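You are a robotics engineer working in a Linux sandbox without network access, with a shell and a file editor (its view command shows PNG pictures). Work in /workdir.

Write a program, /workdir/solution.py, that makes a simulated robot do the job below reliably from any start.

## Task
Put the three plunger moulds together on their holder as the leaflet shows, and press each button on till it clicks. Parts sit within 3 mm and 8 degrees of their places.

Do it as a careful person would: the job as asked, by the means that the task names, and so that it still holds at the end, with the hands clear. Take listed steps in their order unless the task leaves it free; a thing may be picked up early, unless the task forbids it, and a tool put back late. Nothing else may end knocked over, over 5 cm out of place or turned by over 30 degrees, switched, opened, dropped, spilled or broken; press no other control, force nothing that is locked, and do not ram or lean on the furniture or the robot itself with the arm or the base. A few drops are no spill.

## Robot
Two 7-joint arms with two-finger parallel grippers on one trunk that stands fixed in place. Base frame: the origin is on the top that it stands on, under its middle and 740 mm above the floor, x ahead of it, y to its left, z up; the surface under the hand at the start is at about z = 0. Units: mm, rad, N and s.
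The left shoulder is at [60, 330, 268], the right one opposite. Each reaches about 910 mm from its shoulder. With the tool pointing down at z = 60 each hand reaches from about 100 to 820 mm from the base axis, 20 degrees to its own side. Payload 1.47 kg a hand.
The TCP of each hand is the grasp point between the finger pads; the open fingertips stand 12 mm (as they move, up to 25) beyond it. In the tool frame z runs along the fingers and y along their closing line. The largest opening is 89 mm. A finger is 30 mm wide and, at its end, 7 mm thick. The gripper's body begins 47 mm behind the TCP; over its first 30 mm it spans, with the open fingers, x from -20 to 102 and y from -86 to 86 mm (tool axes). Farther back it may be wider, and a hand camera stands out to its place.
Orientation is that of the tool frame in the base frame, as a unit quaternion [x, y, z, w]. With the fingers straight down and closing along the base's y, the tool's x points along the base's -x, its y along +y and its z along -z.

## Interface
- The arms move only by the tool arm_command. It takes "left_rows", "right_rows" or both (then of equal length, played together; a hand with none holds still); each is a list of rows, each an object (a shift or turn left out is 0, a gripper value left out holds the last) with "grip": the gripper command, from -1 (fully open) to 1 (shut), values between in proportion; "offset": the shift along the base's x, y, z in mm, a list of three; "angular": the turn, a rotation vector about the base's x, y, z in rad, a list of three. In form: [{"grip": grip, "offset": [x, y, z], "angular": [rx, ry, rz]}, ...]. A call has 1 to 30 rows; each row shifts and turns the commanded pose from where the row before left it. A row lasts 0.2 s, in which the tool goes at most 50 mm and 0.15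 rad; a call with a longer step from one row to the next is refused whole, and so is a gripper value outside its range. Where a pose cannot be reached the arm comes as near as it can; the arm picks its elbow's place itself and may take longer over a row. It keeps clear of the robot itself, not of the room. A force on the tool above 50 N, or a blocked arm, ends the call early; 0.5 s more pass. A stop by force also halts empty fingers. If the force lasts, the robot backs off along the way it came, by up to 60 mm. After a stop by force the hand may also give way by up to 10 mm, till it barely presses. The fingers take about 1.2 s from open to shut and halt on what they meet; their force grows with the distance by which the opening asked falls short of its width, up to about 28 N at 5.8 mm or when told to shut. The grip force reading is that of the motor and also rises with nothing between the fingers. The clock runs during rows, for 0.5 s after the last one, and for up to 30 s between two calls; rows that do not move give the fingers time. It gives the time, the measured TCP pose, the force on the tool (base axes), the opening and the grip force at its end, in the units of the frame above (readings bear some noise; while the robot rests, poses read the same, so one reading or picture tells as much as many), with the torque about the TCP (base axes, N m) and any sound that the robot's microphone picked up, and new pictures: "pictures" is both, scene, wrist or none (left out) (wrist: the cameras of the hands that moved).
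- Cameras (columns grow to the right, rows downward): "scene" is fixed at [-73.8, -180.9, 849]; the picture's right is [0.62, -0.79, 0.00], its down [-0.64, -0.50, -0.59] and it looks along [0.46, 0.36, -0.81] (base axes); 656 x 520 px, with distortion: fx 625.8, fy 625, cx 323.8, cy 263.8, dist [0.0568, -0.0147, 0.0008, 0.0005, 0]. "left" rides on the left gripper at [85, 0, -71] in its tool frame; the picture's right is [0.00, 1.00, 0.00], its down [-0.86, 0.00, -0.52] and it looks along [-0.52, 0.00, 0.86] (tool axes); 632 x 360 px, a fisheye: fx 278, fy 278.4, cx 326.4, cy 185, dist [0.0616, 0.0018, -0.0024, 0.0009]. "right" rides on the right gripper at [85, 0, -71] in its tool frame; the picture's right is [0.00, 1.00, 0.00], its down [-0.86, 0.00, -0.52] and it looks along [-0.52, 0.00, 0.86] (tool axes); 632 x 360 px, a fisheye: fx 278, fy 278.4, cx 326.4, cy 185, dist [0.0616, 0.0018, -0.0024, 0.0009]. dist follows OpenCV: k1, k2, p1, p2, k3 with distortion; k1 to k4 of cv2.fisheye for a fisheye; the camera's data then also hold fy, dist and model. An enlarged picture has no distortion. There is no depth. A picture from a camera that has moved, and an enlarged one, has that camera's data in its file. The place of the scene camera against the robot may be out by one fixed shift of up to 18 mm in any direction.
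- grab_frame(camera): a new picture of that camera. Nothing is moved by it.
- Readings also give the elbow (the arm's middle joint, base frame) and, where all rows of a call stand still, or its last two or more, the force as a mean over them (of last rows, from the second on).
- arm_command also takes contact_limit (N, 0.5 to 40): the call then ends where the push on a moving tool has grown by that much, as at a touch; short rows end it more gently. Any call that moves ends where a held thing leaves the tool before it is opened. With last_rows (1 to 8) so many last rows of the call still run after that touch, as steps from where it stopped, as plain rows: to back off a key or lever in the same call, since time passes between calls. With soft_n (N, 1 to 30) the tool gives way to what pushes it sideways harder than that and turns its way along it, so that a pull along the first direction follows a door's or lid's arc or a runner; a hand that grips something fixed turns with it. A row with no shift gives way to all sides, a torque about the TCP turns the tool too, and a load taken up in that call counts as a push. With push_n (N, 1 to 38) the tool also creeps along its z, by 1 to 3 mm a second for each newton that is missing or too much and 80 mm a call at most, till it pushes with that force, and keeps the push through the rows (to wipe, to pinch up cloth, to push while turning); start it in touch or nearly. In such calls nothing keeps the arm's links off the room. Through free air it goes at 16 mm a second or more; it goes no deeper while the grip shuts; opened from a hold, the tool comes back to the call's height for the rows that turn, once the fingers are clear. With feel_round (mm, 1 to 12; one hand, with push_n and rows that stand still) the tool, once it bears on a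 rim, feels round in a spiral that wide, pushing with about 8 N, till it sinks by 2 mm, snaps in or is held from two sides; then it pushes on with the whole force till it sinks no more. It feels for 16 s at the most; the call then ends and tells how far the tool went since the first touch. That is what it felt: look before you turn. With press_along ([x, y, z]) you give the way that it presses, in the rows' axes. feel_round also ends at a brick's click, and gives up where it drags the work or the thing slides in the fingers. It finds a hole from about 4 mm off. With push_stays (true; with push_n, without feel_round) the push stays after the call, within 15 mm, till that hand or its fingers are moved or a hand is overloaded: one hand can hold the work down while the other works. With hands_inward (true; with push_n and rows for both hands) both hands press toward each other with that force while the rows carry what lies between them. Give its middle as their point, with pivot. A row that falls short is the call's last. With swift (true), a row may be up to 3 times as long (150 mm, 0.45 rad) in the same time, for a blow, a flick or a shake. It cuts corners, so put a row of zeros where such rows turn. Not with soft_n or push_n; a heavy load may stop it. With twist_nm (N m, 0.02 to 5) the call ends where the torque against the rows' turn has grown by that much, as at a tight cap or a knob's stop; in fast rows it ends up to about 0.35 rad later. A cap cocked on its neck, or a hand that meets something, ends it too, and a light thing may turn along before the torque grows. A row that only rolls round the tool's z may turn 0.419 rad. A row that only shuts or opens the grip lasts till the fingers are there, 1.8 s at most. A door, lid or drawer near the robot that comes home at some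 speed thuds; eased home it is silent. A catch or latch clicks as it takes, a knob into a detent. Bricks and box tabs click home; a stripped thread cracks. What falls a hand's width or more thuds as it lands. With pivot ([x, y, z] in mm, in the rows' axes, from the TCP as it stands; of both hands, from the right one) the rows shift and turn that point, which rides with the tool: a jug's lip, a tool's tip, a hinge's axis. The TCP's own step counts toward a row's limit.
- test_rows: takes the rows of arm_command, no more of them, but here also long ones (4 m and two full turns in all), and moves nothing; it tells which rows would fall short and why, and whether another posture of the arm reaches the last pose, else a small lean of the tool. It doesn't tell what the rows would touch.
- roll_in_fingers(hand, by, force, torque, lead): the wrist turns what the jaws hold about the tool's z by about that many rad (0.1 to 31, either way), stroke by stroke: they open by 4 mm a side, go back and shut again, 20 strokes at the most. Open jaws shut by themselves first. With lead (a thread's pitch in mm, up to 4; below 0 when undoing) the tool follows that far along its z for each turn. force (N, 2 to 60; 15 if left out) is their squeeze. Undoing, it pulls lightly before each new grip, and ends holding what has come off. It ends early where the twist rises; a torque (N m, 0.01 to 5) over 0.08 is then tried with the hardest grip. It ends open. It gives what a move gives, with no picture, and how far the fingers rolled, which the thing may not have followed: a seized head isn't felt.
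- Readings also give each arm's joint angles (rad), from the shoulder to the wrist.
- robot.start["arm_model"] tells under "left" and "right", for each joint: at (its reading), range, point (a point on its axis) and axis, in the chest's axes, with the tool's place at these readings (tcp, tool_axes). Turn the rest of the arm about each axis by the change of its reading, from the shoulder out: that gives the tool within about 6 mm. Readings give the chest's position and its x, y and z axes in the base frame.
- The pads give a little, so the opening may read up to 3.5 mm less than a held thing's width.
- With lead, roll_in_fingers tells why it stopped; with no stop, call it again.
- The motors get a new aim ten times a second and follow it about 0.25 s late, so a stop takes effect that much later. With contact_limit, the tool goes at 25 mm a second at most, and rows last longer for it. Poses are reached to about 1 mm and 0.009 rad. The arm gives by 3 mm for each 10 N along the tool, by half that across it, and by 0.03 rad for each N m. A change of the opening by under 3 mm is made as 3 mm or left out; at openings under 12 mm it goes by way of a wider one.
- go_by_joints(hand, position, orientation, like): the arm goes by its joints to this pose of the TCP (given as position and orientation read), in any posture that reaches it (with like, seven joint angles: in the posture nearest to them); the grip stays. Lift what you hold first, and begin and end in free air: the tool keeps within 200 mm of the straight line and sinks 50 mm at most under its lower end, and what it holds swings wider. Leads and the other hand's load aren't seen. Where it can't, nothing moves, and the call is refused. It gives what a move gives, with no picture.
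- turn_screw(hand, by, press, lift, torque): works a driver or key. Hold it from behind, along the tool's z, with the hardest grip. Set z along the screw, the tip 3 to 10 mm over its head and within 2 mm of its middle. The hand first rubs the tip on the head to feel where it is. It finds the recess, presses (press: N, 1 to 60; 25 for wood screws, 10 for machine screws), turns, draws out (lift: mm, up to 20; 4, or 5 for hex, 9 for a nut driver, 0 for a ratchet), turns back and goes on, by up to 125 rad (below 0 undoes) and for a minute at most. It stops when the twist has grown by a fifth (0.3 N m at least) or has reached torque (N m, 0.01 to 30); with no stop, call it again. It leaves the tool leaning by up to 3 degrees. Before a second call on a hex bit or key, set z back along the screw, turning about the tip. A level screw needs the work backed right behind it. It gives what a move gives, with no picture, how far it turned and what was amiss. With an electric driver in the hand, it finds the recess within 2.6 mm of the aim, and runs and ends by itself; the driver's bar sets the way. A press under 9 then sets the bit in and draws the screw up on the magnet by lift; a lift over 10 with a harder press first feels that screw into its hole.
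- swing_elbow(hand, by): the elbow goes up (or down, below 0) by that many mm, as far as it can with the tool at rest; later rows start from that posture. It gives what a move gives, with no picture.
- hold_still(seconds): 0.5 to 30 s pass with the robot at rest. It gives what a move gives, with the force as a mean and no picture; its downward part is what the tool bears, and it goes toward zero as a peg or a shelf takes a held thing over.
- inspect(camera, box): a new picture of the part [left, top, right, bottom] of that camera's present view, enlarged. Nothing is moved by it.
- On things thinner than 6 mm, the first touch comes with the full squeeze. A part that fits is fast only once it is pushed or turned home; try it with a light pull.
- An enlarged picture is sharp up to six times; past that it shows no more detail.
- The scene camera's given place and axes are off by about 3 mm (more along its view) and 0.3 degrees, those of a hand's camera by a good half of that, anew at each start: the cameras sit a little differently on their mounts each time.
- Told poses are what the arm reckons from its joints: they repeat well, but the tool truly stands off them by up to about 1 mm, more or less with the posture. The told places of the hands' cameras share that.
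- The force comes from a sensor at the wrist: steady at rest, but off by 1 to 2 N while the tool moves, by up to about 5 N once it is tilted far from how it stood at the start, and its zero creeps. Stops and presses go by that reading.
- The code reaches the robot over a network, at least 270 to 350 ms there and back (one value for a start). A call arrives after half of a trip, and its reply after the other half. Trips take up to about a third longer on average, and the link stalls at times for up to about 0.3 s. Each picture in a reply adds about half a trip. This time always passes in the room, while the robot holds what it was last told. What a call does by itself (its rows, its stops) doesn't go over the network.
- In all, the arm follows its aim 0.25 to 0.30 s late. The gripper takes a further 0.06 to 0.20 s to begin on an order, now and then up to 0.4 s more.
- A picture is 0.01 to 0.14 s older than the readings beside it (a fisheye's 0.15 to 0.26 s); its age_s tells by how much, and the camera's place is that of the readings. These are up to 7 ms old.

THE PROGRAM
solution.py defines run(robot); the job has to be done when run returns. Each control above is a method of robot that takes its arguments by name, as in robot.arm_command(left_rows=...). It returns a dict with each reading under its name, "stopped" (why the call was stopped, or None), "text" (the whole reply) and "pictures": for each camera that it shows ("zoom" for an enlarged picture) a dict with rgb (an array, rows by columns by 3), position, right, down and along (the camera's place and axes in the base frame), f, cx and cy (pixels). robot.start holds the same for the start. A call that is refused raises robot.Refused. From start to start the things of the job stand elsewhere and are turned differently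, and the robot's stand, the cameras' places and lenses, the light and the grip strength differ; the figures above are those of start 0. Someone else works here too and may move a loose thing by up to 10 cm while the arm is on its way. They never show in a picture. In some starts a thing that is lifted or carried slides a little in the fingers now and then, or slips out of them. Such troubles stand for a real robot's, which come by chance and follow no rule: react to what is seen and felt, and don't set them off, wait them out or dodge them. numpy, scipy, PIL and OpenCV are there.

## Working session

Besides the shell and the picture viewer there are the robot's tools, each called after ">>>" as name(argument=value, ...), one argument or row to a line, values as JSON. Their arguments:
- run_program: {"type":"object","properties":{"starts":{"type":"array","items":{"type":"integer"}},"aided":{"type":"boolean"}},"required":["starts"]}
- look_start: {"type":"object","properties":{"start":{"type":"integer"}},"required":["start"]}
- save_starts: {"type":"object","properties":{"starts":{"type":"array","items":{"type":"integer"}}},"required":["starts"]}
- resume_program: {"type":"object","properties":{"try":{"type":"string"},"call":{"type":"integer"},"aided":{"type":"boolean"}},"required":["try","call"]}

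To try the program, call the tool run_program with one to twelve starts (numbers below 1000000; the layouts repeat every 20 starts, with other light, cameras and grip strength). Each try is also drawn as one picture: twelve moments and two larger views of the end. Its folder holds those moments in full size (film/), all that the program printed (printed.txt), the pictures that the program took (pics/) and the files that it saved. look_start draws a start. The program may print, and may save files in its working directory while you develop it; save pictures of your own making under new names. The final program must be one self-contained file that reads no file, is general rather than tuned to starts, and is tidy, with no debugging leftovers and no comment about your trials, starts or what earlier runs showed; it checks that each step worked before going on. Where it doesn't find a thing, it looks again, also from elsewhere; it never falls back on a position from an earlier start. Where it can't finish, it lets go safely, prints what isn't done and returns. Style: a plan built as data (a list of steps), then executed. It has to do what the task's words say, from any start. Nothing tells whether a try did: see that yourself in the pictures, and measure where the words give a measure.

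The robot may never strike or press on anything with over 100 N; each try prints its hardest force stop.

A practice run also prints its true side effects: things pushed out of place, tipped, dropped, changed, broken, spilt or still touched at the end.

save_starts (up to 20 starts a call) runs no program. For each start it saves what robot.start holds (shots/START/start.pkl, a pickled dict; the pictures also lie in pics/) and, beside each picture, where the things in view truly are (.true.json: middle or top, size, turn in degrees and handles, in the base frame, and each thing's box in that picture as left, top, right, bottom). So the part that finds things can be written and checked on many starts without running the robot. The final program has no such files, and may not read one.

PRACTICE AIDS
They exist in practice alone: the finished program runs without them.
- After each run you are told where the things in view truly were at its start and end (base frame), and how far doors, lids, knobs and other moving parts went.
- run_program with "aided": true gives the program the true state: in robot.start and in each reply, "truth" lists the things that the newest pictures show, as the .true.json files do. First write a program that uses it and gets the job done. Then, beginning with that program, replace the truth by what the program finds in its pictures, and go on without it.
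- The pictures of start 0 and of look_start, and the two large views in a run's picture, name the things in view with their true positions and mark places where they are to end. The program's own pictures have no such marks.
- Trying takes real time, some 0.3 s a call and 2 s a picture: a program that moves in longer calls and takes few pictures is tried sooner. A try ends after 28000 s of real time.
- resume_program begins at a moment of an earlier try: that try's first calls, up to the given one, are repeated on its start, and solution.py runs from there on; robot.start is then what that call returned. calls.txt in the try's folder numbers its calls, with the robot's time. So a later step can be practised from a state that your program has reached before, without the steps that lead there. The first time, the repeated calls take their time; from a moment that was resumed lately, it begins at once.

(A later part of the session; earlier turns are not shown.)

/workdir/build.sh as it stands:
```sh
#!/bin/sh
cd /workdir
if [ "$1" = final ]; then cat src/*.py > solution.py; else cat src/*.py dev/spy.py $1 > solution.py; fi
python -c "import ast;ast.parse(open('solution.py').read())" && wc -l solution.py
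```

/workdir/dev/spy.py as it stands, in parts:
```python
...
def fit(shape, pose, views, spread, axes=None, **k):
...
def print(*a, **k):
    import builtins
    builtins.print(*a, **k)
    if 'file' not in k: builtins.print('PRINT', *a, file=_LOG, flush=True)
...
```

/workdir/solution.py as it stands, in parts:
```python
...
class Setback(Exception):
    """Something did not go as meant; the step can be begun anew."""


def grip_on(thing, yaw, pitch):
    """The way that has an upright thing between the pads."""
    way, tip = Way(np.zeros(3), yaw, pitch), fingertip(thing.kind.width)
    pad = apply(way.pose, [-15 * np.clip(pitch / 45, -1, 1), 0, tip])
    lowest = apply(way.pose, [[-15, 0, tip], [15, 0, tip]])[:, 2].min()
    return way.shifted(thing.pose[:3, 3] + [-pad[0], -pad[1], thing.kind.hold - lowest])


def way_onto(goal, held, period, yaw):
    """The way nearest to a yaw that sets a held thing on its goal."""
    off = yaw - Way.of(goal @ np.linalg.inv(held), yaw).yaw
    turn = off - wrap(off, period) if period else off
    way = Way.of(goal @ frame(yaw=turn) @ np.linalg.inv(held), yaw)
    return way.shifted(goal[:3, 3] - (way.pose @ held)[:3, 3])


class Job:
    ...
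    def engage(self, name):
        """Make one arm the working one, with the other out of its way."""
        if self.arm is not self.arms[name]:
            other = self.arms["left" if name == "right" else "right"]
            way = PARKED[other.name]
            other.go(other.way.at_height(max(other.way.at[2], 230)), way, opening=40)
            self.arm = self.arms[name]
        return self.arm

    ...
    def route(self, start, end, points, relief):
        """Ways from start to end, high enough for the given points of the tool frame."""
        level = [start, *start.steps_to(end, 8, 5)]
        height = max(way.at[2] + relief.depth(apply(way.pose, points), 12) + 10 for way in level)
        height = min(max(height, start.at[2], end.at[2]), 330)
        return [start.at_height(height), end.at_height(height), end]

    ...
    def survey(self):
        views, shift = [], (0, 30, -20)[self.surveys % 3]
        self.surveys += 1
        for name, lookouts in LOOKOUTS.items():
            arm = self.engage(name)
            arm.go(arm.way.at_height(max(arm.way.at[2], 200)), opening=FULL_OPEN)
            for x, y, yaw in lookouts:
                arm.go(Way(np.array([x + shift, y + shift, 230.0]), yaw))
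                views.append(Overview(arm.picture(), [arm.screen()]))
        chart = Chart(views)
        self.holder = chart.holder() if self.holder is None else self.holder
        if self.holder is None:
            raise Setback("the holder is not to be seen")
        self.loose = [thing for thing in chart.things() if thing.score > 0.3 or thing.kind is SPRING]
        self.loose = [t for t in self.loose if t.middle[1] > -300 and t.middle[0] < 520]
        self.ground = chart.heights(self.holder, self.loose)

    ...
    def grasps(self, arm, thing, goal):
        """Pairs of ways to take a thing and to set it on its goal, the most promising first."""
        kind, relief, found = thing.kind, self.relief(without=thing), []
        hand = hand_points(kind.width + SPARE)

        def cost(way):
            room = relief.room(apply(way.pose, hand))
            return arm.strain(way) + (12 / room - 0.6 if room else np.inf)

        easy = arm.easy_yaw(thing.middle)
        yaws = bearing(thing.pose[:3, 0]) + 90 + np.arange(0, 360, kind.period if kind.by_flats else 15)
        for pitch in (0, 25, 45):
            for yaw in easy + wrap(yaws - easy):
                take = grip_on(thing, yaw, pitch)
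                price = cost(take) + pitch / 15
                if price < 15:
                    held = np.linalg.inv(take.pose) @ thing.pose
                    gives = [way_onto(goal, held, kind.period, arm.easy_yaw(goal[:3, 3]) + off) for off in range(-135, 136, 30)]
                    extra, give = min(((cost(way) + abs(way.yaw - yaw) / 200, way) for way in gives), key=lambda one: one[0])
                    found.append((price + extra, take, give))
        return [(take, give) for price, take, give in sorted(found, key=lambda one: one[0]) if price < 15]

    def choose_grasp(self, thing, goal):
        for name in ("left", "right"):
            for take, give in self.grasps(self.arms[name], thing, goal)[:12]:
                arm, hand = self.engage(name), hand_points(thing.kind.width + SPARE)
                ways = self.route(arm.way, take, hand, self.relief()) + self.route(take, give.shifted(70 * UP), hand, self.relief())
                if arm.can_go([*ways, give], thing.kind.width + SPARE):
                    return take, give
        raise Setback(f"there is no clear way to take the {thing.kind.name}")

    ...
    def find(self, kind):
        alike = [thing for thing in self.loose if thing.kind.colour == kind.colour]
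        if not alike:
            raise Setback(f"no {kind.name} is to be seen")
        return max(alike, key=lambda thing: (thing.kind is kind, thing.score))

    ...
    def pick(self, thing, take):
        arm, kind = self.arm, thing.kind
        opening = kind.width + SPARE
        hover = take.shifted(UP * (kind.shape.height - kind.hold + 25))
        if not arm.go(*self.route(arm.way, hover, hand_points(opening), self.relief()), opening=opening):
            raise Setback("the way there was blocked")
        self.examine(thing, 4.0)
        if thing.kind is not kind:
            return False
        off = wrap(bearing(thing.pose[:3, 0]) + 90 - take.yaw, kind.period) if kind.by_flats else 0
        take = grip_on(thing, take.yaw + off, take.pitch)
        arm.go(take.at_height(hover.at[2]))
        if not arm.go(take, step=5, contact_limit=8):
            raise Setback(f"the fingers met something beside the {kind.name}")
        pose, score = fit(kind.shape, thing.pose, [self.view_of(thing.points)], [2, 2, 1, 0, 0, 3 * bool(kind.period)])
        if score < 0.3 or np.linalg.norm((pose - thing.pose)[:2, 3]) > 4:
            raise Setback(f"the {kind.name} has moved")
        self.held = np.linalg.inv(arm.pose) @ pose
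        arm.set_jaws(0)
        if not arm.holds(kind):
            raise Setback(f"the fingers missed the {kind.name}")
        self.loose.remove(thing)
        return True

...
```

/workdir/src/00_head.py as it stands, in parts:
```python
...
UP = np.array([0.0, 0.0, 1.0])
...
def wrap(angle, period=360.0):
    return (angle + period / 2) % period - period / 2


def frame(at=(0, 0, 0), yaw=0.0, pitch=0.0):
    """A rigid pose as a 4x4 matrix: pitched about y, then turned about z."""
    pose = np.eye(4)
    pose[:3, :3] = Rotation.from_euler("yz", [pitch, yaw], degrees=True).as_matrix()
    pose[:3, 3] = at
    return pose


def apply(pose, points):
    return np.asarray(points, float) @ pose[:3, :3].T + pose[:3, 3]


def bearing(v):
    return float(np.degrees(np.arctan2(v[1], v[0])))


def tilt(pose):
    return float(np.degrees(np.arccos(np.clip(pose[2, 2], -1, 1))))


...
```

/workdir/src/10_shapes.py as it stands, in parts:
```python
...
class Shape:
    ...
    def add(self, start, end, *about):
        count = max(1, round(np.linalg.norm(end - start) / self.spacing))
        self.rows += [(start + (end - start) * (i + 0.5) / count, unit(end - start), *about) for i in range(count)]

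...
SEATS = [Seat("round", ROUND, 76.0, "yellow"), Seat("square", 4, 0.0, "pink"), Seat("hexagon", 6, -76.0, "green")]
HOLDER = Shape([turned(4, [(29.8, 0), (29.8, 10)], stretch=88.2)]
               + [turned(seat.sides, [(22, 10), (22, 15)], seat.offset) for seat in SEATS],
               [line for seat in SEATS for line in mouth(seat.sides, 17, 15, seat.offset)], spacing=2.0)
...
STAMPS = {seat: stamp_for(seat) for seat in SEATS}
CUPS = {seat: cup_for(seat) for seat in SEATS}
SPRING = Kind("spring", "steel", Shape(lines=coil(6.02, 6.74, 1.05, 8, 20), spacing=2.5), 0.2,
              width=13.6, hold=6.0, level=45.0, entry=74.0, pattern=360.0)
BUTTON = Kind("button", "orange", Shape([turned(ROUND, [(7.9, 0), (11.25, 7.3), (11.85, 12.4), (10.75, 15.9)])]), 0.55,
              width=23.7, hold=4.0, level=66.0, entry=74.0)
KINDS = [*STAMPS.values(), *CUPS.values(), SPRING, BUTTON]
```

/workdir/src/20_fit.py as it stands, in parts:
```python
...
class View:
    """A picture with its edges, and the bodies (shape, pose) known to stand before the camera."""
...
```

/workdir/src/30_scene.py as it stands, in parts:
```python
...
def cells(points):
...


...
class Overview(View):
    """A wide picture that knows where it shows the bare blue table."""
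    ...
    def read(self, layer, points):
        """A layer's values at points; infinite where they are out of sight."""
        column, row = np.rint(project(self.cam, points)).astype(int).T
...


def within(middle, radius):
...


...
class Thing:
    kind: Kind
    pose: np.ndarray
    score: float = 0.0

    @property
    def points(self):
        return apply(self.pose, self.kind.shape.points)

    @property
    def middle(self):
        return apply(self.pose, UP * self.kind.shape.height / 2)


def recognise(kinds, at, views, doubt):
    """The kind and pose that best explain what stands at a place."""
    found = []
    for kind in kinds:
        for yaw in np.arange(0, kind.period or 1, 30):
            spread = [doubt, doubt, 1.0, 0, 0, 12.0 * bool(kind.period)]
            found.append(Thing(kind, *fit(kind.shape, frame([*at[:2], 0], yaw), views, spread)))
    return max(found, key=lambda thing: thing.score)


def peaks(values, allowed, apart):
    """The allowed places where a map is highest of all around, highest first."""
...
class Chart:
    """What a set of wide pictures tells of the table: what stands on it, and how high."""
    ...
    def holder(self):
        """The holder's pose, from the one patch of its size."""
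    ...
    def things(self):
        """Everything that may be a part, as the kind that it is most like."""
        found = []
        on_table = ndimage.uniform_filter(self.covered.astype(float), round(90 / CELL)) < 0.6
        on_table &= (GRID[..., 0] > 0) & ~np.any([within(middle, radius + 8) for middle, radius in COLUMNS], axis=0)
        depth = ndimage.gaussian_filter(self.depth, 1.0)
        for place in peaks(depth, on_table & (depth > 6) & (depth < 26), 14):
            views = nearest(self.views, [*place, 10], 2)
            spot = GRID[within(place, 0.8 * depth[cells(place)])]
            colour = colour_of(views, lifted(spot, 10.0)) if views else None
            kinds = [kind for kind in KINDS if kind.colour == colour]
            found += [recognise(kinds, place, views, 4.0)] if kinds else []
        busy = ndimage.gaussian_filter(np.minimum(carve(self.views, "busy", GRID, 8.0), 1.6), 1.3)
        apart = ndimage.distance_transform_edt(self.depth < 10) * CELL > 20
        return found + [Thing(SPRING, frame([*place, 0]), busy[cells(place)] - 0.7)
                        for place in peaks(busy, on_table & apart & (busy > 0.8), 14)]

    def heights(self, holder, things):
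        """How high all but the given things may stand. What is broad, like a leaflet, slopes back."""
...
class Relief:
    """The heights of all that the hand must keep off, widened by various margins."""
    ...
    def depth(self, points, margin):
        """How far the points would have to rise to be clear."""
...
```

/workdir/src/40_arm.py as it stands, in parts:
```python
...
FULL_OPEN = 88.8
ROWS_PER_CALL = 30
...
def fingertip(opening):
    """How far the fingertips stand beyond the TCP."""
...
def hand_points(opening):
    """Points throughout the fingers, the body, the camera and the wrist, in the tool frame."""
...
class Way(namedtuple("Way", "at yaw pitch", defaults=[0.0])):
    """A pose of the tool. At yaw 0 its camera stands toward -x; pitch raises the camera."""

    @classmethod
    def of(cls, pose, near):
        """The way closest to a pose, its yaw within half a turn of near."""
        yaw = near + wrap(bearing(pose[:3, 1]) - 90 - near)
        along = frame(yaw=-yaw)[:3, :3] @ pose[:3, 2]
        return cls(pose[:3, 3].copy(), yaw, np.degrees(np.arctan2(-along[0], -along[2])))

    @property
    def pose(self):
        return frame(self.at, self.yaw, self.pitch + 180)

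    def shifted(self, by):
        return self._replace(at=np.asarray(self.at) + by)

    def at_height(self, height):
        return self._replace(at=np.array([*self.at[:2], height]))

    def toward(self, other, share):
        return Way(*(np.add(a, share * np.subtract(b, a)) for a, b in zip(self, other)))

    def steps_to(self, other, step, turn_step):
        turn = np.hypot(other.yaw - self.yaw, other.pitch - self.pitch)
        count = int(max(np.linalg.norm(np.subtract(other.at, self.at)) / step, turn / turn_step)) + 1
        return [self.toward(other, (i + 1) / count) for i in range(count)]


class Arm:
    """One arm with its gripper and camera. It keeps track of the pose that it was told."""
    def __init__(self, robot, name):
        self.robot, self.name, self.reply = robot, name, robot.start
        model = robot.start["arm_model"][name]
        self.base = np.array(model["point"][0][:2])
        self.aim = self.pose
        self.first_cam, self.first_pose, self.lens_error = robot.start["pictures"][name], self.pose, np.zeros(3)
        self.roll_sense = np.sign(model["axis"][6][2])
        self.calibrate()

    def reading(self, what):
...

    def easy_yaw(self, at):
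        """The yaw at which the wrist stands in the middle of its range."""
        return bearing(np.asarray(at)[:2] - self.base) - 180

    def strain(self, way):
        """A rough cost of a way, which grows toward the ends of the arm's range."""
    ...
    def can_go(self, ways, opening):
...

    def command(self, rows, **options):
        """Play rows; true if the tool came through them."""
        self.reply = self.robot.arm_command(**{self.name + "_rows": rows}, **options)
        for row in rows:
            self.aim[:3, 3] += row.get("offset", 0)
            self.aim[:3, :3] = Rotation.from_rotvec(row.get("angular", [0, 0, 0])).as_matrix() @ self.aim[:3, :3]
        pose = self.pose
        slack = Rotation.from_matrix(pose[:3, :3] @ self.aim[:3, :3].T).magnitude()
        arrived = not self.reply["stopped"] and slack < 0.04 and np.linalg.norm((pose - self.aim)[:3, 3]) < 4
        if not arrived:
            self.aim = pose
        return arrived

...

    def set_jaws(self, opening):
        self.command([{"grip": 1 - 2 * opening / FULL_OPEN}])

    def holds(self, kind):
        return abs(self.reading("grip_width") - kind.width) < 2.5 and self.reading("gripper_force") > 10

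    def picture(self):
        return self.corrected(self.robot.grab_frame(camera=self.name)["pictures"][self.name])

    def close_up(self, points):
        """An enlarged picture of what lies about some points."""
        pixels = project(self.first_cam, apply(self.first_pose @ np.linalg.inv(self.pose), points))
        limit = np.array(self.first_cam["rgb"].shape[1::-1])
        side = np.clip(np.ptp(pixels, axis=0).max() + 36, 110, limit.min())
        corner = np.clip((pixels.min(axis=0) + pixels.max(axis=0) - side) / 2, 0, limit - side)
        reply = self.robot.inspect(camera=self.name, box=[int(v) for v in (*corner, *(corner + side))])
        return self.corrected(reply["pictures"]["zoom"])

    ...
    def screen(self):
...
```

```bash
cd /workdir && python - <<'E'
s=open('src/10_shapes.py').read()
s=s.replace("spacing=2.5), 0.2,","spacing=2.5), 0.38,")
open('src/10_shapes.py','w').write(s)

s=open('src/30_scene.py').read()
s=s.replace('''    score: float = 0.0

''','''    score: float = 0.0
    sure: bool = False

''')
s=s.replace('''np.arange(0, kind.period or 1, 30):
            spread = [doubt, doubt, 1.0, 0, 0, 12.0 * bool(kind.period)]''','''np.arange(0, kind.pattern or 1, 30):
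            spread = [doubt, doubt, 1.0, 0, 0, 12.0 * bool(kind.pattern)]''')
s=s.replace('''        return found + [Thing(SPRING, frame([*place, 0]), busy[cells(place)] - 0.7)
                        for place in peaks(busy, on_table & apart & (busy > 0.8), 14)]
''','''        for place in peaks(busy, on_table & apart & (busy > 0.8), 14):
            alone = np.mean(busy[within(place, 24) & ~within(place, 15)] < 0.7)
            found += [Thing(SPRING, frame([*place, 0]), alone * (busy[cells(place)] - 0.6))] * (alone > 0.6)
        return found
''')
open('src/30_scene.py','w').write(s)

s=open('src/40_arm.py').read()
i=s.index('    def command(self'); j=s.index('    def set_jaws')
s=s[:i]+'''    def call(self, control, **arguments):
        reply = getattr(self.robot, control)(**arguments)
        self.heard += str(reply.get("heard", ""))
        return reply

    def command(self, rows, **options):
        """Play rows; true unless something stopped them."""
        self.reply = self.call("arm_command", **{self.name + "_rows": rows}, **options)
        for row in rows:
            self.aim[:3, 3] += row.get("offset", 0)
            self.aim[:3, :3] = Rotation.from_rotvec(row.get("angular", [0, 0, 0])).as_matrix() @ self.aim[:3, :3]
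        if self.reply["stopped"]:
            self.aim = self.pose
        return not self.reply["stopped"]

    def go(self, *ways, step=45.0, opening=None, **options):
        """Pass through the ways; true if the tool stands at the last one."""
        for _ in range(2):
            rows = self.rows(ways, step, 8.0)
            if opening is not None:
                rows[0]["grip"] = 1 - 2 * opening / FULL_OPEN
            if not all(self.command(rows[i:i + ROWS_PER_CALL], **options) for i in range(0, len(rows), ROWS_PER_CALL)):
                return False
            off = np.linalg.inv(self.aim) @ self.pose
            if self.push > 3 or np.linalg.norm(off[:3, 3]) < 2.5 and Rotation.from_matrix(off[:3, :3]).magnitude() < 0.04:
                return True
            self.aim, ways = self.pose, ways[-1:]
        return False

    def rise(self, height, **options):
        return self.go(self.way.at_height(max(self.way.at[2], height)), **options)

    def press(self, most):
        """Press down in short steps until a snap is heard or the push is too great; then ease off."""
        self.heard = ""
        for _ in range(16):
            if not self.command([{"offset": [0, 0, -1.5]}]) or self.snapped or self.push > most:
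                break
        self.go(Way.of(self.pose, self.way.yaw).shifted(0.5 * UP), step=3)

'''+s[j:]
s=s.replace('''self.robot, self.name, self.reply = robot, name, robot.start''','''self.robot, self.name, self.reply, self.heard = robot, name, robot.start, ""''')
s=s.replace('''    def easy_yaw''','''    @property
    def push(self):
        return self.reading("contact_force")[2]

    @property
    def snapped(self):
        return "snap" in self.heard or "click" in self.heard

    def easy_yaw''')
s=s.replace('self.robot.grab_frame(camera=self.name)','self.call("grab_frame", camera=self.name)').replace('self.robot.inspect(camera=self.name, ','self.call("inspect", camera=self.name, ')
open('src/40_arm.py','w').write(s)
E
cat > src/50_job.py <<'E'
# ---------------------------------------------------------------- the job

PARKED = {"left": Way(np.array([330.0, 570, 300]), -140), "right": Way(np.array([330.0, -430, 330]), -200)}
LOOKOUTS = {"right": [(370, -130, -90), (290, 50, -90), (370, 50, -270), (290, -130, -270), (370, -290, -270)],
            "left": [(370, 480, -90), (290, 260, -90), (370, 260, -270), (290, 480, -270)]}
SPARE = 16.0        # opening beyond a part's width
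ABOVE_ALL = 100.0   # fingertips at this height clear all that stands on the table
ATTEMPTS = 8


class Setback(Exception):
    """Something did not go as meant; the step can be begun anew."""


def grip_on(thing, yaw, pitch):
    """The way that has an upright thing between the pads."""
    way, tip = Way(np.zeros(3), yaw, pitch), fingertip(thing.kind.width)
    pad = apply(way.pose, [-15 * np.clip(pitch / 45, -1, 1), 0, tip])
    lowest = apply(way.pose, [[-15, 0, tip], [15, 0, tip]])[:, 2].min()
    return way.shifted(thing.pose[:3, 3] + [-pad[0], -pad[1], thing.kind.hold - lowest])


def with_tips_at(way, height, opening):
    """A way moved up or down until its fingertips stand at a height."""
    return way.shifted(UP * (height - apply(way.pose, hand_points(opening))[:, 2].min()))


def way_onto(goal, held, period, yaw):
    """The way nearest to a yaw that sets a held thing on its goal."""
    off = yaw - Way.of(goal @ np.linalg.inv(held), yaw).yaw
    turn = off - wrap(off, period) if period else off
    way = Way.of(goal @ frame(yaw=turn) @ np.linalg.inv(held), yaw)
    return way.shifted(goal[:3, 3] - (way.pose @ held)[:3, 3])


class Job:
    def __init__(self, robot):
        self.arms = {name: Arm(robot, name) for name in ("left", "right")}
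        self.arm = self.holder = self.ground = None
        self.held = None            # the part in the fingers, with its pose in the tool frame
        self.loose, self.placed = [], {}
        self.tried, self.clicked = set(), set()
        self.mistaken = []          # places where a close look found nothing
        self.surveys = 0

    # moving about

    def engage(self, name):
        """Make one arm the working one, with the other out of its way."""
        if self.arm is not self.arms[name]:
            self.park(self.arms["left" if name == "right" else "right"])
            self.arm = self.arms[name]
        return self.arm

    @staticmethod
    def park(arm):
        arm.go(arm.way.at_height(max(arm.way.at[2], 230)), PARKED[arm.name])

    def relief(self, without=None):
        return Relief(self.ground, [thing for thing in [*self.loose, *self.placed.values()] if thing is not without])

    def route(self, start, end, points):
        """Ways from start to end, high enough for the given points of the tool frame."""
        relief, level = self.relief(), [start, *start.steps_to(end, 8, 5)]
        height = max(way.at[2] + relief.depth(apply(way.pose, points), 12) + 10 for way in level)
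        height = min(max(height, start.at[2], end.at[2]), 330)
        return [start.at_height(height), end.at_height(height), end]

    def travel(self, way, opening):
        """Take the empty hand to a way."""
        self.arm.rise(with_tips_at(self.arm.way, ABOVE_ALL, opening).at[2])
        if not self.arm.go(*self.route(self.arm.way, way, hand_points(opening)), opening=opening):
            raise Setback("the way was blocked")

    # looking

    def survey(self):
        """Look over the table with both hand cameras, from other places than the last time."""
        views, shift = [], (0, 30, -20)[self.surveys % 3]
        self.surveys += 1
        for name, lookouts in LOOKOUTS.items():
            arm = self.engage(name)
            arm.rise(200, opening=FULL_OPEN)
            for x, y, yaw in lookouts:
                arm.go(Way(np.array([x + shift, y + shift, 230.0]), yaw))
                views.append(Overview(arm.picture(), [arm.screen()]))
        chart = Chart(views)
        self.holder = chart.holder() if self.holder is None else self.holder
        if self.holder is None:
            raise Setback("the holder is not to be seen")
        self.loose = [thing for thing in chart.things() if thing.score > 0.3 or thing.kind is SPRING]
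        self.ground = chart.heights(self.holder, self.loose)

    def view_of(self, points, *before):
        """A close-up by the working hand, in which the given things may hide others."""
        return View(self.arm.close_up(points), [self.arm.screen(), *((one.kind.shape, one.pose) for one in before)])

    def goal(self, kind, seat):
        return self.holder @ frame([seat.offset, 0, kind.level])

    def sight_goal(self, kind, seat, *before):
        """Where a part belongs, by what it rests on as the working hand's camera shows that now."""
        goal = self.goal(kind, seat)
        base = self.placed.get((CUPS[seat], seat), self.placed.get((STAMPS[seat], seat)))
        others = [thing for thing in [*before, *self.placed.values()] if thing is not base]
        if base is None:
            around = apply(goal, [[x, y, 0] for x in (-70, 70) for y in (-50, 50)])
            pose, score = fit(HOLDER, self.holder, [self.view_of(around, *others)], [1, 1, 1, 0, 0, 0.3], goal)
            return pose @ frame([seat.offset, 0, kind.level]) if score > 0.25 else goal
        guess = frame([*base.pose[:2, 3], self.goal(base.kind, seat)[2, 3]], bearing(base.pose[:3, 0]))
        pose, score = fit(base.kind.shape, guess, [self.view_of(base.points, *others)],
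                          [1.2, 1.2, 0.7, 0, 0, 2 * bool(base.kind.pattern)])
        return (pose if score > base.kind.convincing else guess) @ frame((kind.level - base.kind.level) * UP)

    # planning a grasp

    def grasps(self, arm, thing, goal):
        """Pairs of ways to take a thing and to set it on its goal, the most promising first."""
        kind, relief, found = thing.kind, self.relief(without=thing), []
        hand = hand_points(kind.width + SPARE)

        def cost(way):
            room = relief.room(apply(way.pose, hand))
            return arm.strain(way) + (12 / room - 0.6 if room else np.inf)

        easy = arm.easy_yaw(thing.middle)
        yaws = bearing(thing.pose[:3, 0]) + 90 + np.arange(0, 360, kind.period if kind.by_flats else 15)
        for pitch in (0, 25, 45):
            for yaw in easy + wrap(yaws - easy):
                take = grip_on(thing, yaw, pitch)
                price = cost(take) + pitch / 15 + abs(yaw - arm.way.yaw) / 400
                if price < 15:
                    held = np.linalg.inv(take.pose) @ thing.pose
                    gives = [way_onto(goal, held, kind.period, arm.easy_yaw(goal[:3, 3]) + off) for off in range(-135, 136, 30)]
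                    extra, give = min(((cost(way) + abs(way.yaw - yaw) / 200, way) for way in gives), key=lambda one: one[0])
                    found.append((price + extra, take, give))
        return [(take, give) for price, take, give in sorted(found, key=lambda one: one[0]) if price < 15]

    def choose_grasp(self, thing, goal):
        opening = thing.kind.width + SPARE
        for name in ("left", "right"):
            for take, give in self.grasps(self.arms[name], thing, goal)[:12]:
                arm, hand, over = self.engage(name), hand_points(opening), with_tips_at(take, ABOVE_ALL, opening)
                ways = [*self.route(arm.way, over, hand), take, *self.route(take, with_tips_at(give, ABOVE_ALL, opening), hand)]
                if arm.can_go([*ways, give], opening):
                    return take, give
        self.mistaken.append(thing.middle)
        raise Setback(f"there is no clear way to take the {thing.kind.name}")

    # fetching a part

    def find(self, kind):
        def rank(thing):
            letdowns = sum(np.linalg.norm(thing.middle - place) < 15 for place in self.mistaken)
            return thing.sure + 0.5 * (thing.kind is kind) + thing.score - letdowns

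        alike = [thing for thing in self.loose if thing.kind is kind or thing.kind.colour == kind.colour and not thing.sure]
        if not alike:
            raise Setback(f"no {kind.name} is to be seen")
        return max(alike, key=rank)

    def examine(self, thing):
        """Make sure from close by of what a thing is and how it stands."""
        kinds = [kind for kind in KINDS if kind.colour == thing.kind.colour]
        seen = recognise(kinds, thing.middle, [self.view_of(thing.points)], 4.0)
        if seen.score < seen.kind.convincing:
            self.mistaken.append(thing.middle)
            raise Setback(f"there is no {thing.kind.name} where one was seen")
        thing.kind, thing.pose, thing.sure = seen.kind, seen.pose, True

    def fetch(self, kind, goal):
        """Take up a part of a kind; gives the way that will set it on its goal."""
        examined = None
        while True:
            thing = self.find(kind)
            take, give = self.choose_grasp(thing, goal)
            opening = thing.kind.width + SPARE
            self.travel(with_tips_at(take, ABOVE_ALL, opening), opening)
            if thing is examined:
                self.pick(thing, take)
                return give
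            self.examine(thing)
            examined = thing

    def pick(self, thing, take):
        arm, kind = self.arm, thing.kind
        arm.go(take.shifted(UP * (kind.shape.height - kind.hold + 12)), step=25)
        if not arm.go(take, step=5, contact_limit=6):
            raise Setback(f"the fingers met something beside the {kind.name}")
        pose, score = fit(kind.shape, thing.pose, [self.view_of(thing.points)], [2, 2, 1, 0, 0, kind.pattern / 24])
        if score < kind.convincing or np.linalg.norm((pose - thing.pose)[:2, 3]) > 4:
            raise Setback(f"the {kind.name} has moved")
        arm.set_jaws(0)
        if not arm.holds(kind):
            raise Setback(f"the fingers missed the {kind.name}")
        self.held = Thing(kind, np.linalg.inv(arm.pose) @ pose)
        self.held.pose[1, 3] *= 0.3
        self.loose.remove(thing)

    # putting it in its place

    def check_grip(self):
        if not self.arm.holds(self.held.kind):
            raise Setback(f"the {self.held.kind.name} slipped out of the fingers")

    def carry(self, way):
        load = np.vstack([hand_points(self.held.kind.width), self.held.points])
        arrived = self.arm.go(*self.route(self.arm.way, way, load), step=25)
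        self.check_grip()
        if not arrived:
            raise Setback("the way was blocked")

    def sight_held(self):
        """Learn how the part lies in the fingers now; gives it as it stands in the room."""
        arm, kind = self.arm, self.held.kind
        thing = Thing(kind, arm.pose @ self.held.pose)
        axes = frame(apply(thing.pose, UP * (kind.hold + 10)), arm.way.yaw)
        thing.pose, thing.score = fit(kind.shape, thing.pose, [self.view_of(thing.points)],
                                      [2, 0.7, 2.5, 0, 3, kind.pattern / 24], axes, rounds=14)
        self.held.pose = np.linalg.inv(arm.pose) @ thing.pose
        return thing

    def place(self, seat, give):
        """Bring the held part over its place and lower it there; where it catches, look again."""
        arm, kind = self.arm, self.held.kind
        lift = UP * (kind.entry - kind.level + 8)
        self.carry(give.shifted(lift))
        for _ in range(3):
            goal = self.sight_goal(kind, seat, self.sight_held())
            give = way_onto(goal, self.held.pose, kind.period, arm.way.yaw)
            arm.go(give.shifted(lift))
            arm.heard = ""
            arm.go(give.shifted(UP * (3 if kind is BUTTON else 1.2)), step=4, contact_limit=6)
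            self.check_grip()
            if arm.pose[2, 3] < give.at[2] + 6:
                return
            arm.go(give.shifted(lift), step=10)
        raise Setback(f"the {kind.name} catches on its way in")

    def release(self):
        opening = self.held.kind.width + 12
        self.arm.set_jaws(opening)
        self.held = None
        self.arm.rise(with_tips_at(self.arm.way, ABOVE_ALL, opening).at[2], step=20)

    def seated(self, kind, seat):
        """Look whether a part sits in its place. One that sits askew there counts as loose."""
        goal = self.goal(kind, seat)
        view = self.view_of(apply(goal, kind.shape.points), *self.placed.values())
        spread = [1.5, 1.5, 2, 2, 2, kind.pattern / 24]
        turns = (0, 90, 180, 270) if kind is SPRING else (0,)
        thing = Thing(kind, *max((fit(kind.shape, goal @ frame(yaw=turn), [view], spread, rounds=14) for turn in turns),
                                 key=lambda one: one[1]), sure=True)
        if thing.score < kind.convincing:
            return False
        off = np.linalg.inv(goal) @ thing.pose
        turned_by = abs(wrap(bearing(off[:3, 0]), kind.period)) if kind.period else 0
        if np.linalg.norm(off[:2, 3]) > 3.5 or abs(off[2, 3]) > 3.5 or max(tilt(off), turned_by) > 7:
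            self.loose.append(thing)
            return False
        self.placed[kind, seat] = thing
        return True

    def stand_over(self, seat, height, opening):
        """Bring the empty hand, upright, with its fingertips to a height over a seat."""
        at = self.goal(BUTTON, seat)[:3, 3]
        for name in ("left", "right"):
            arm = self.engage(name)
            for off in (0, 45, -45):
                way = with_tips_at(Way(at, arm.easy_yaw(at) + off), height, opening)
                if arm.can_go(self.route(arm.way, way, hand_points(opening)), opening):
                    return self.travel(way, opening)
        raise Setback(f"the {seat.name} seat is out of reach")

    # the steps of the plan

    def mount(self, kind, seat):
        if (kind, seat) in self.tried:
            self.stand_over(seat, ABOVE_ALL, 50)
            if self.seated(kind, seat):
                return
        give = self.fetch(kind, self.goal(kind, seat))
        self.tried.add((kind, seat))
        self.place(seat, give)
        if kind is BUTTON:
            if not self.arm.snapped:
                self.arm.press(most=11)
            if self.arm.snapped:
                self.clicked.add(seat)
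        self.release()
        if not self.seated(kind, seat):
            raise Setback(f"the {kind.name} does not sit right")

    def click(self, seat):
        """Press a button on with the shut fingers, unless it clicked while it was held."""
        if seat not in self.clicked:
            self.stand_over(seat, ABOVE_ALL, 0)
            arm, button = self.arm, self.placed[BUTTON, seat]
            top = apply(button.pose, UP * BUTTON.shape.height)
            arm.go(with_tips_at(arm.way._replace(at=top), top[2] + 5, 0), step=5)
            arm.press(most=28)
            arm.rise(with_tips_at(arm.way, ABOVE_ALL, 0).at[2])
            if not arm.snapped:
                raise Setback("no click was heard")
            self.clicked.add(seat)

    def withdraw(self):
        for arm in self.arms.values():
            self.park(arm)

    def recover(self):
        """After a setback: free the hand and learn anew how things stand."""
        if self.arm.reading("grip_width") < 60:
            self.arm.set_jaws(self.arm.reading("grip_width") + SPARE)
        self.held = None
        self.arm.rise(200)
        self.survey()


# ---------------------------------------------------------------- the plan

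Step = namedtuple("Step", "what action arguments")


def make_plan():
    """The leaflet's steps in its order."""
    plan = [Step("find the holder and the parts", Job.survey, ())]
    plan += [Step(f"set the {seat.name} stamp in its seat", Job.mount, (STAMPS[seat], seat)) for seat in SEATS]
    plan += [Step(f"put the {seat.name} cup over its stamp", Job.mount, (CUPS[seat], seat)) for seat in SEATS]
    plan += [Step(f"put a spring on the {seat.name} mould", Job.mount, (SPRING, seat)) for seat in SEATS]
    for seat in SEATS:
        plan += [Step(f"put a button on the {seat.name} mould", Job.mount, (BUTTON, seat)),
                 Step(f"press the {seat.name} mould's button till it clicks", Job.click, (seat,))]
    return plan


def carry_out(job, step):
    for attempt in range(ATTEMPTS):
        try:
            if attempt:
                job.recover()
            step.action(job, *step.arguments)
            return True
        except Setback as setback:
            print(f"To {step.what}: {setback}.")
    return False


def run(robot):
    job, plan = Job(robot), make_plan()
    while plan and carry_out(job, plan[0]):
        plan.pop(0)
    job.withdraw()
    print("Not done: " + "; ".join(step.what for step in plan) + "." if plan else "All three moulds are together.")
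E
sed -i 's/^ATTEMPTS = 8/ATTEMPTS = 3/' src/50_job.py
cat > dev/rep.py <<'E'
import sys,glob,re
for d in sorted(glob.glob(f'/workdir/runs/{sys.argv[1]}_*'),key=lambda s:int(s.split('start')[1])):
    L=open(d+'/log.txt').read().split('\n'); n=0
    print('##',d.split('/')[-1],[l for l in L if l.startswith('#') and ' t' in l and 'test' not in l][-1].split()[:2],'snaps',sum("'snap'" in l for l in L),'stops',sum('stopped in' in l for l in L),'failedtests',sum(' test ' in l and 'test ok' not in l for l in L),'surveys',sum(l.startswith('SURVEY') for l in L))
    last=''
    for l in L:
        if l.startswith('#'): last=l.split()[0]
        if l.startswith('PRINT') and 'All three' not in l or 'Error' in l: print('   ',last,l[6:150])
        if 'thud' in l and l.startswith('#'): print('   ',l[:130])
E
./build.sh
```

```text
1083 solution.py
```

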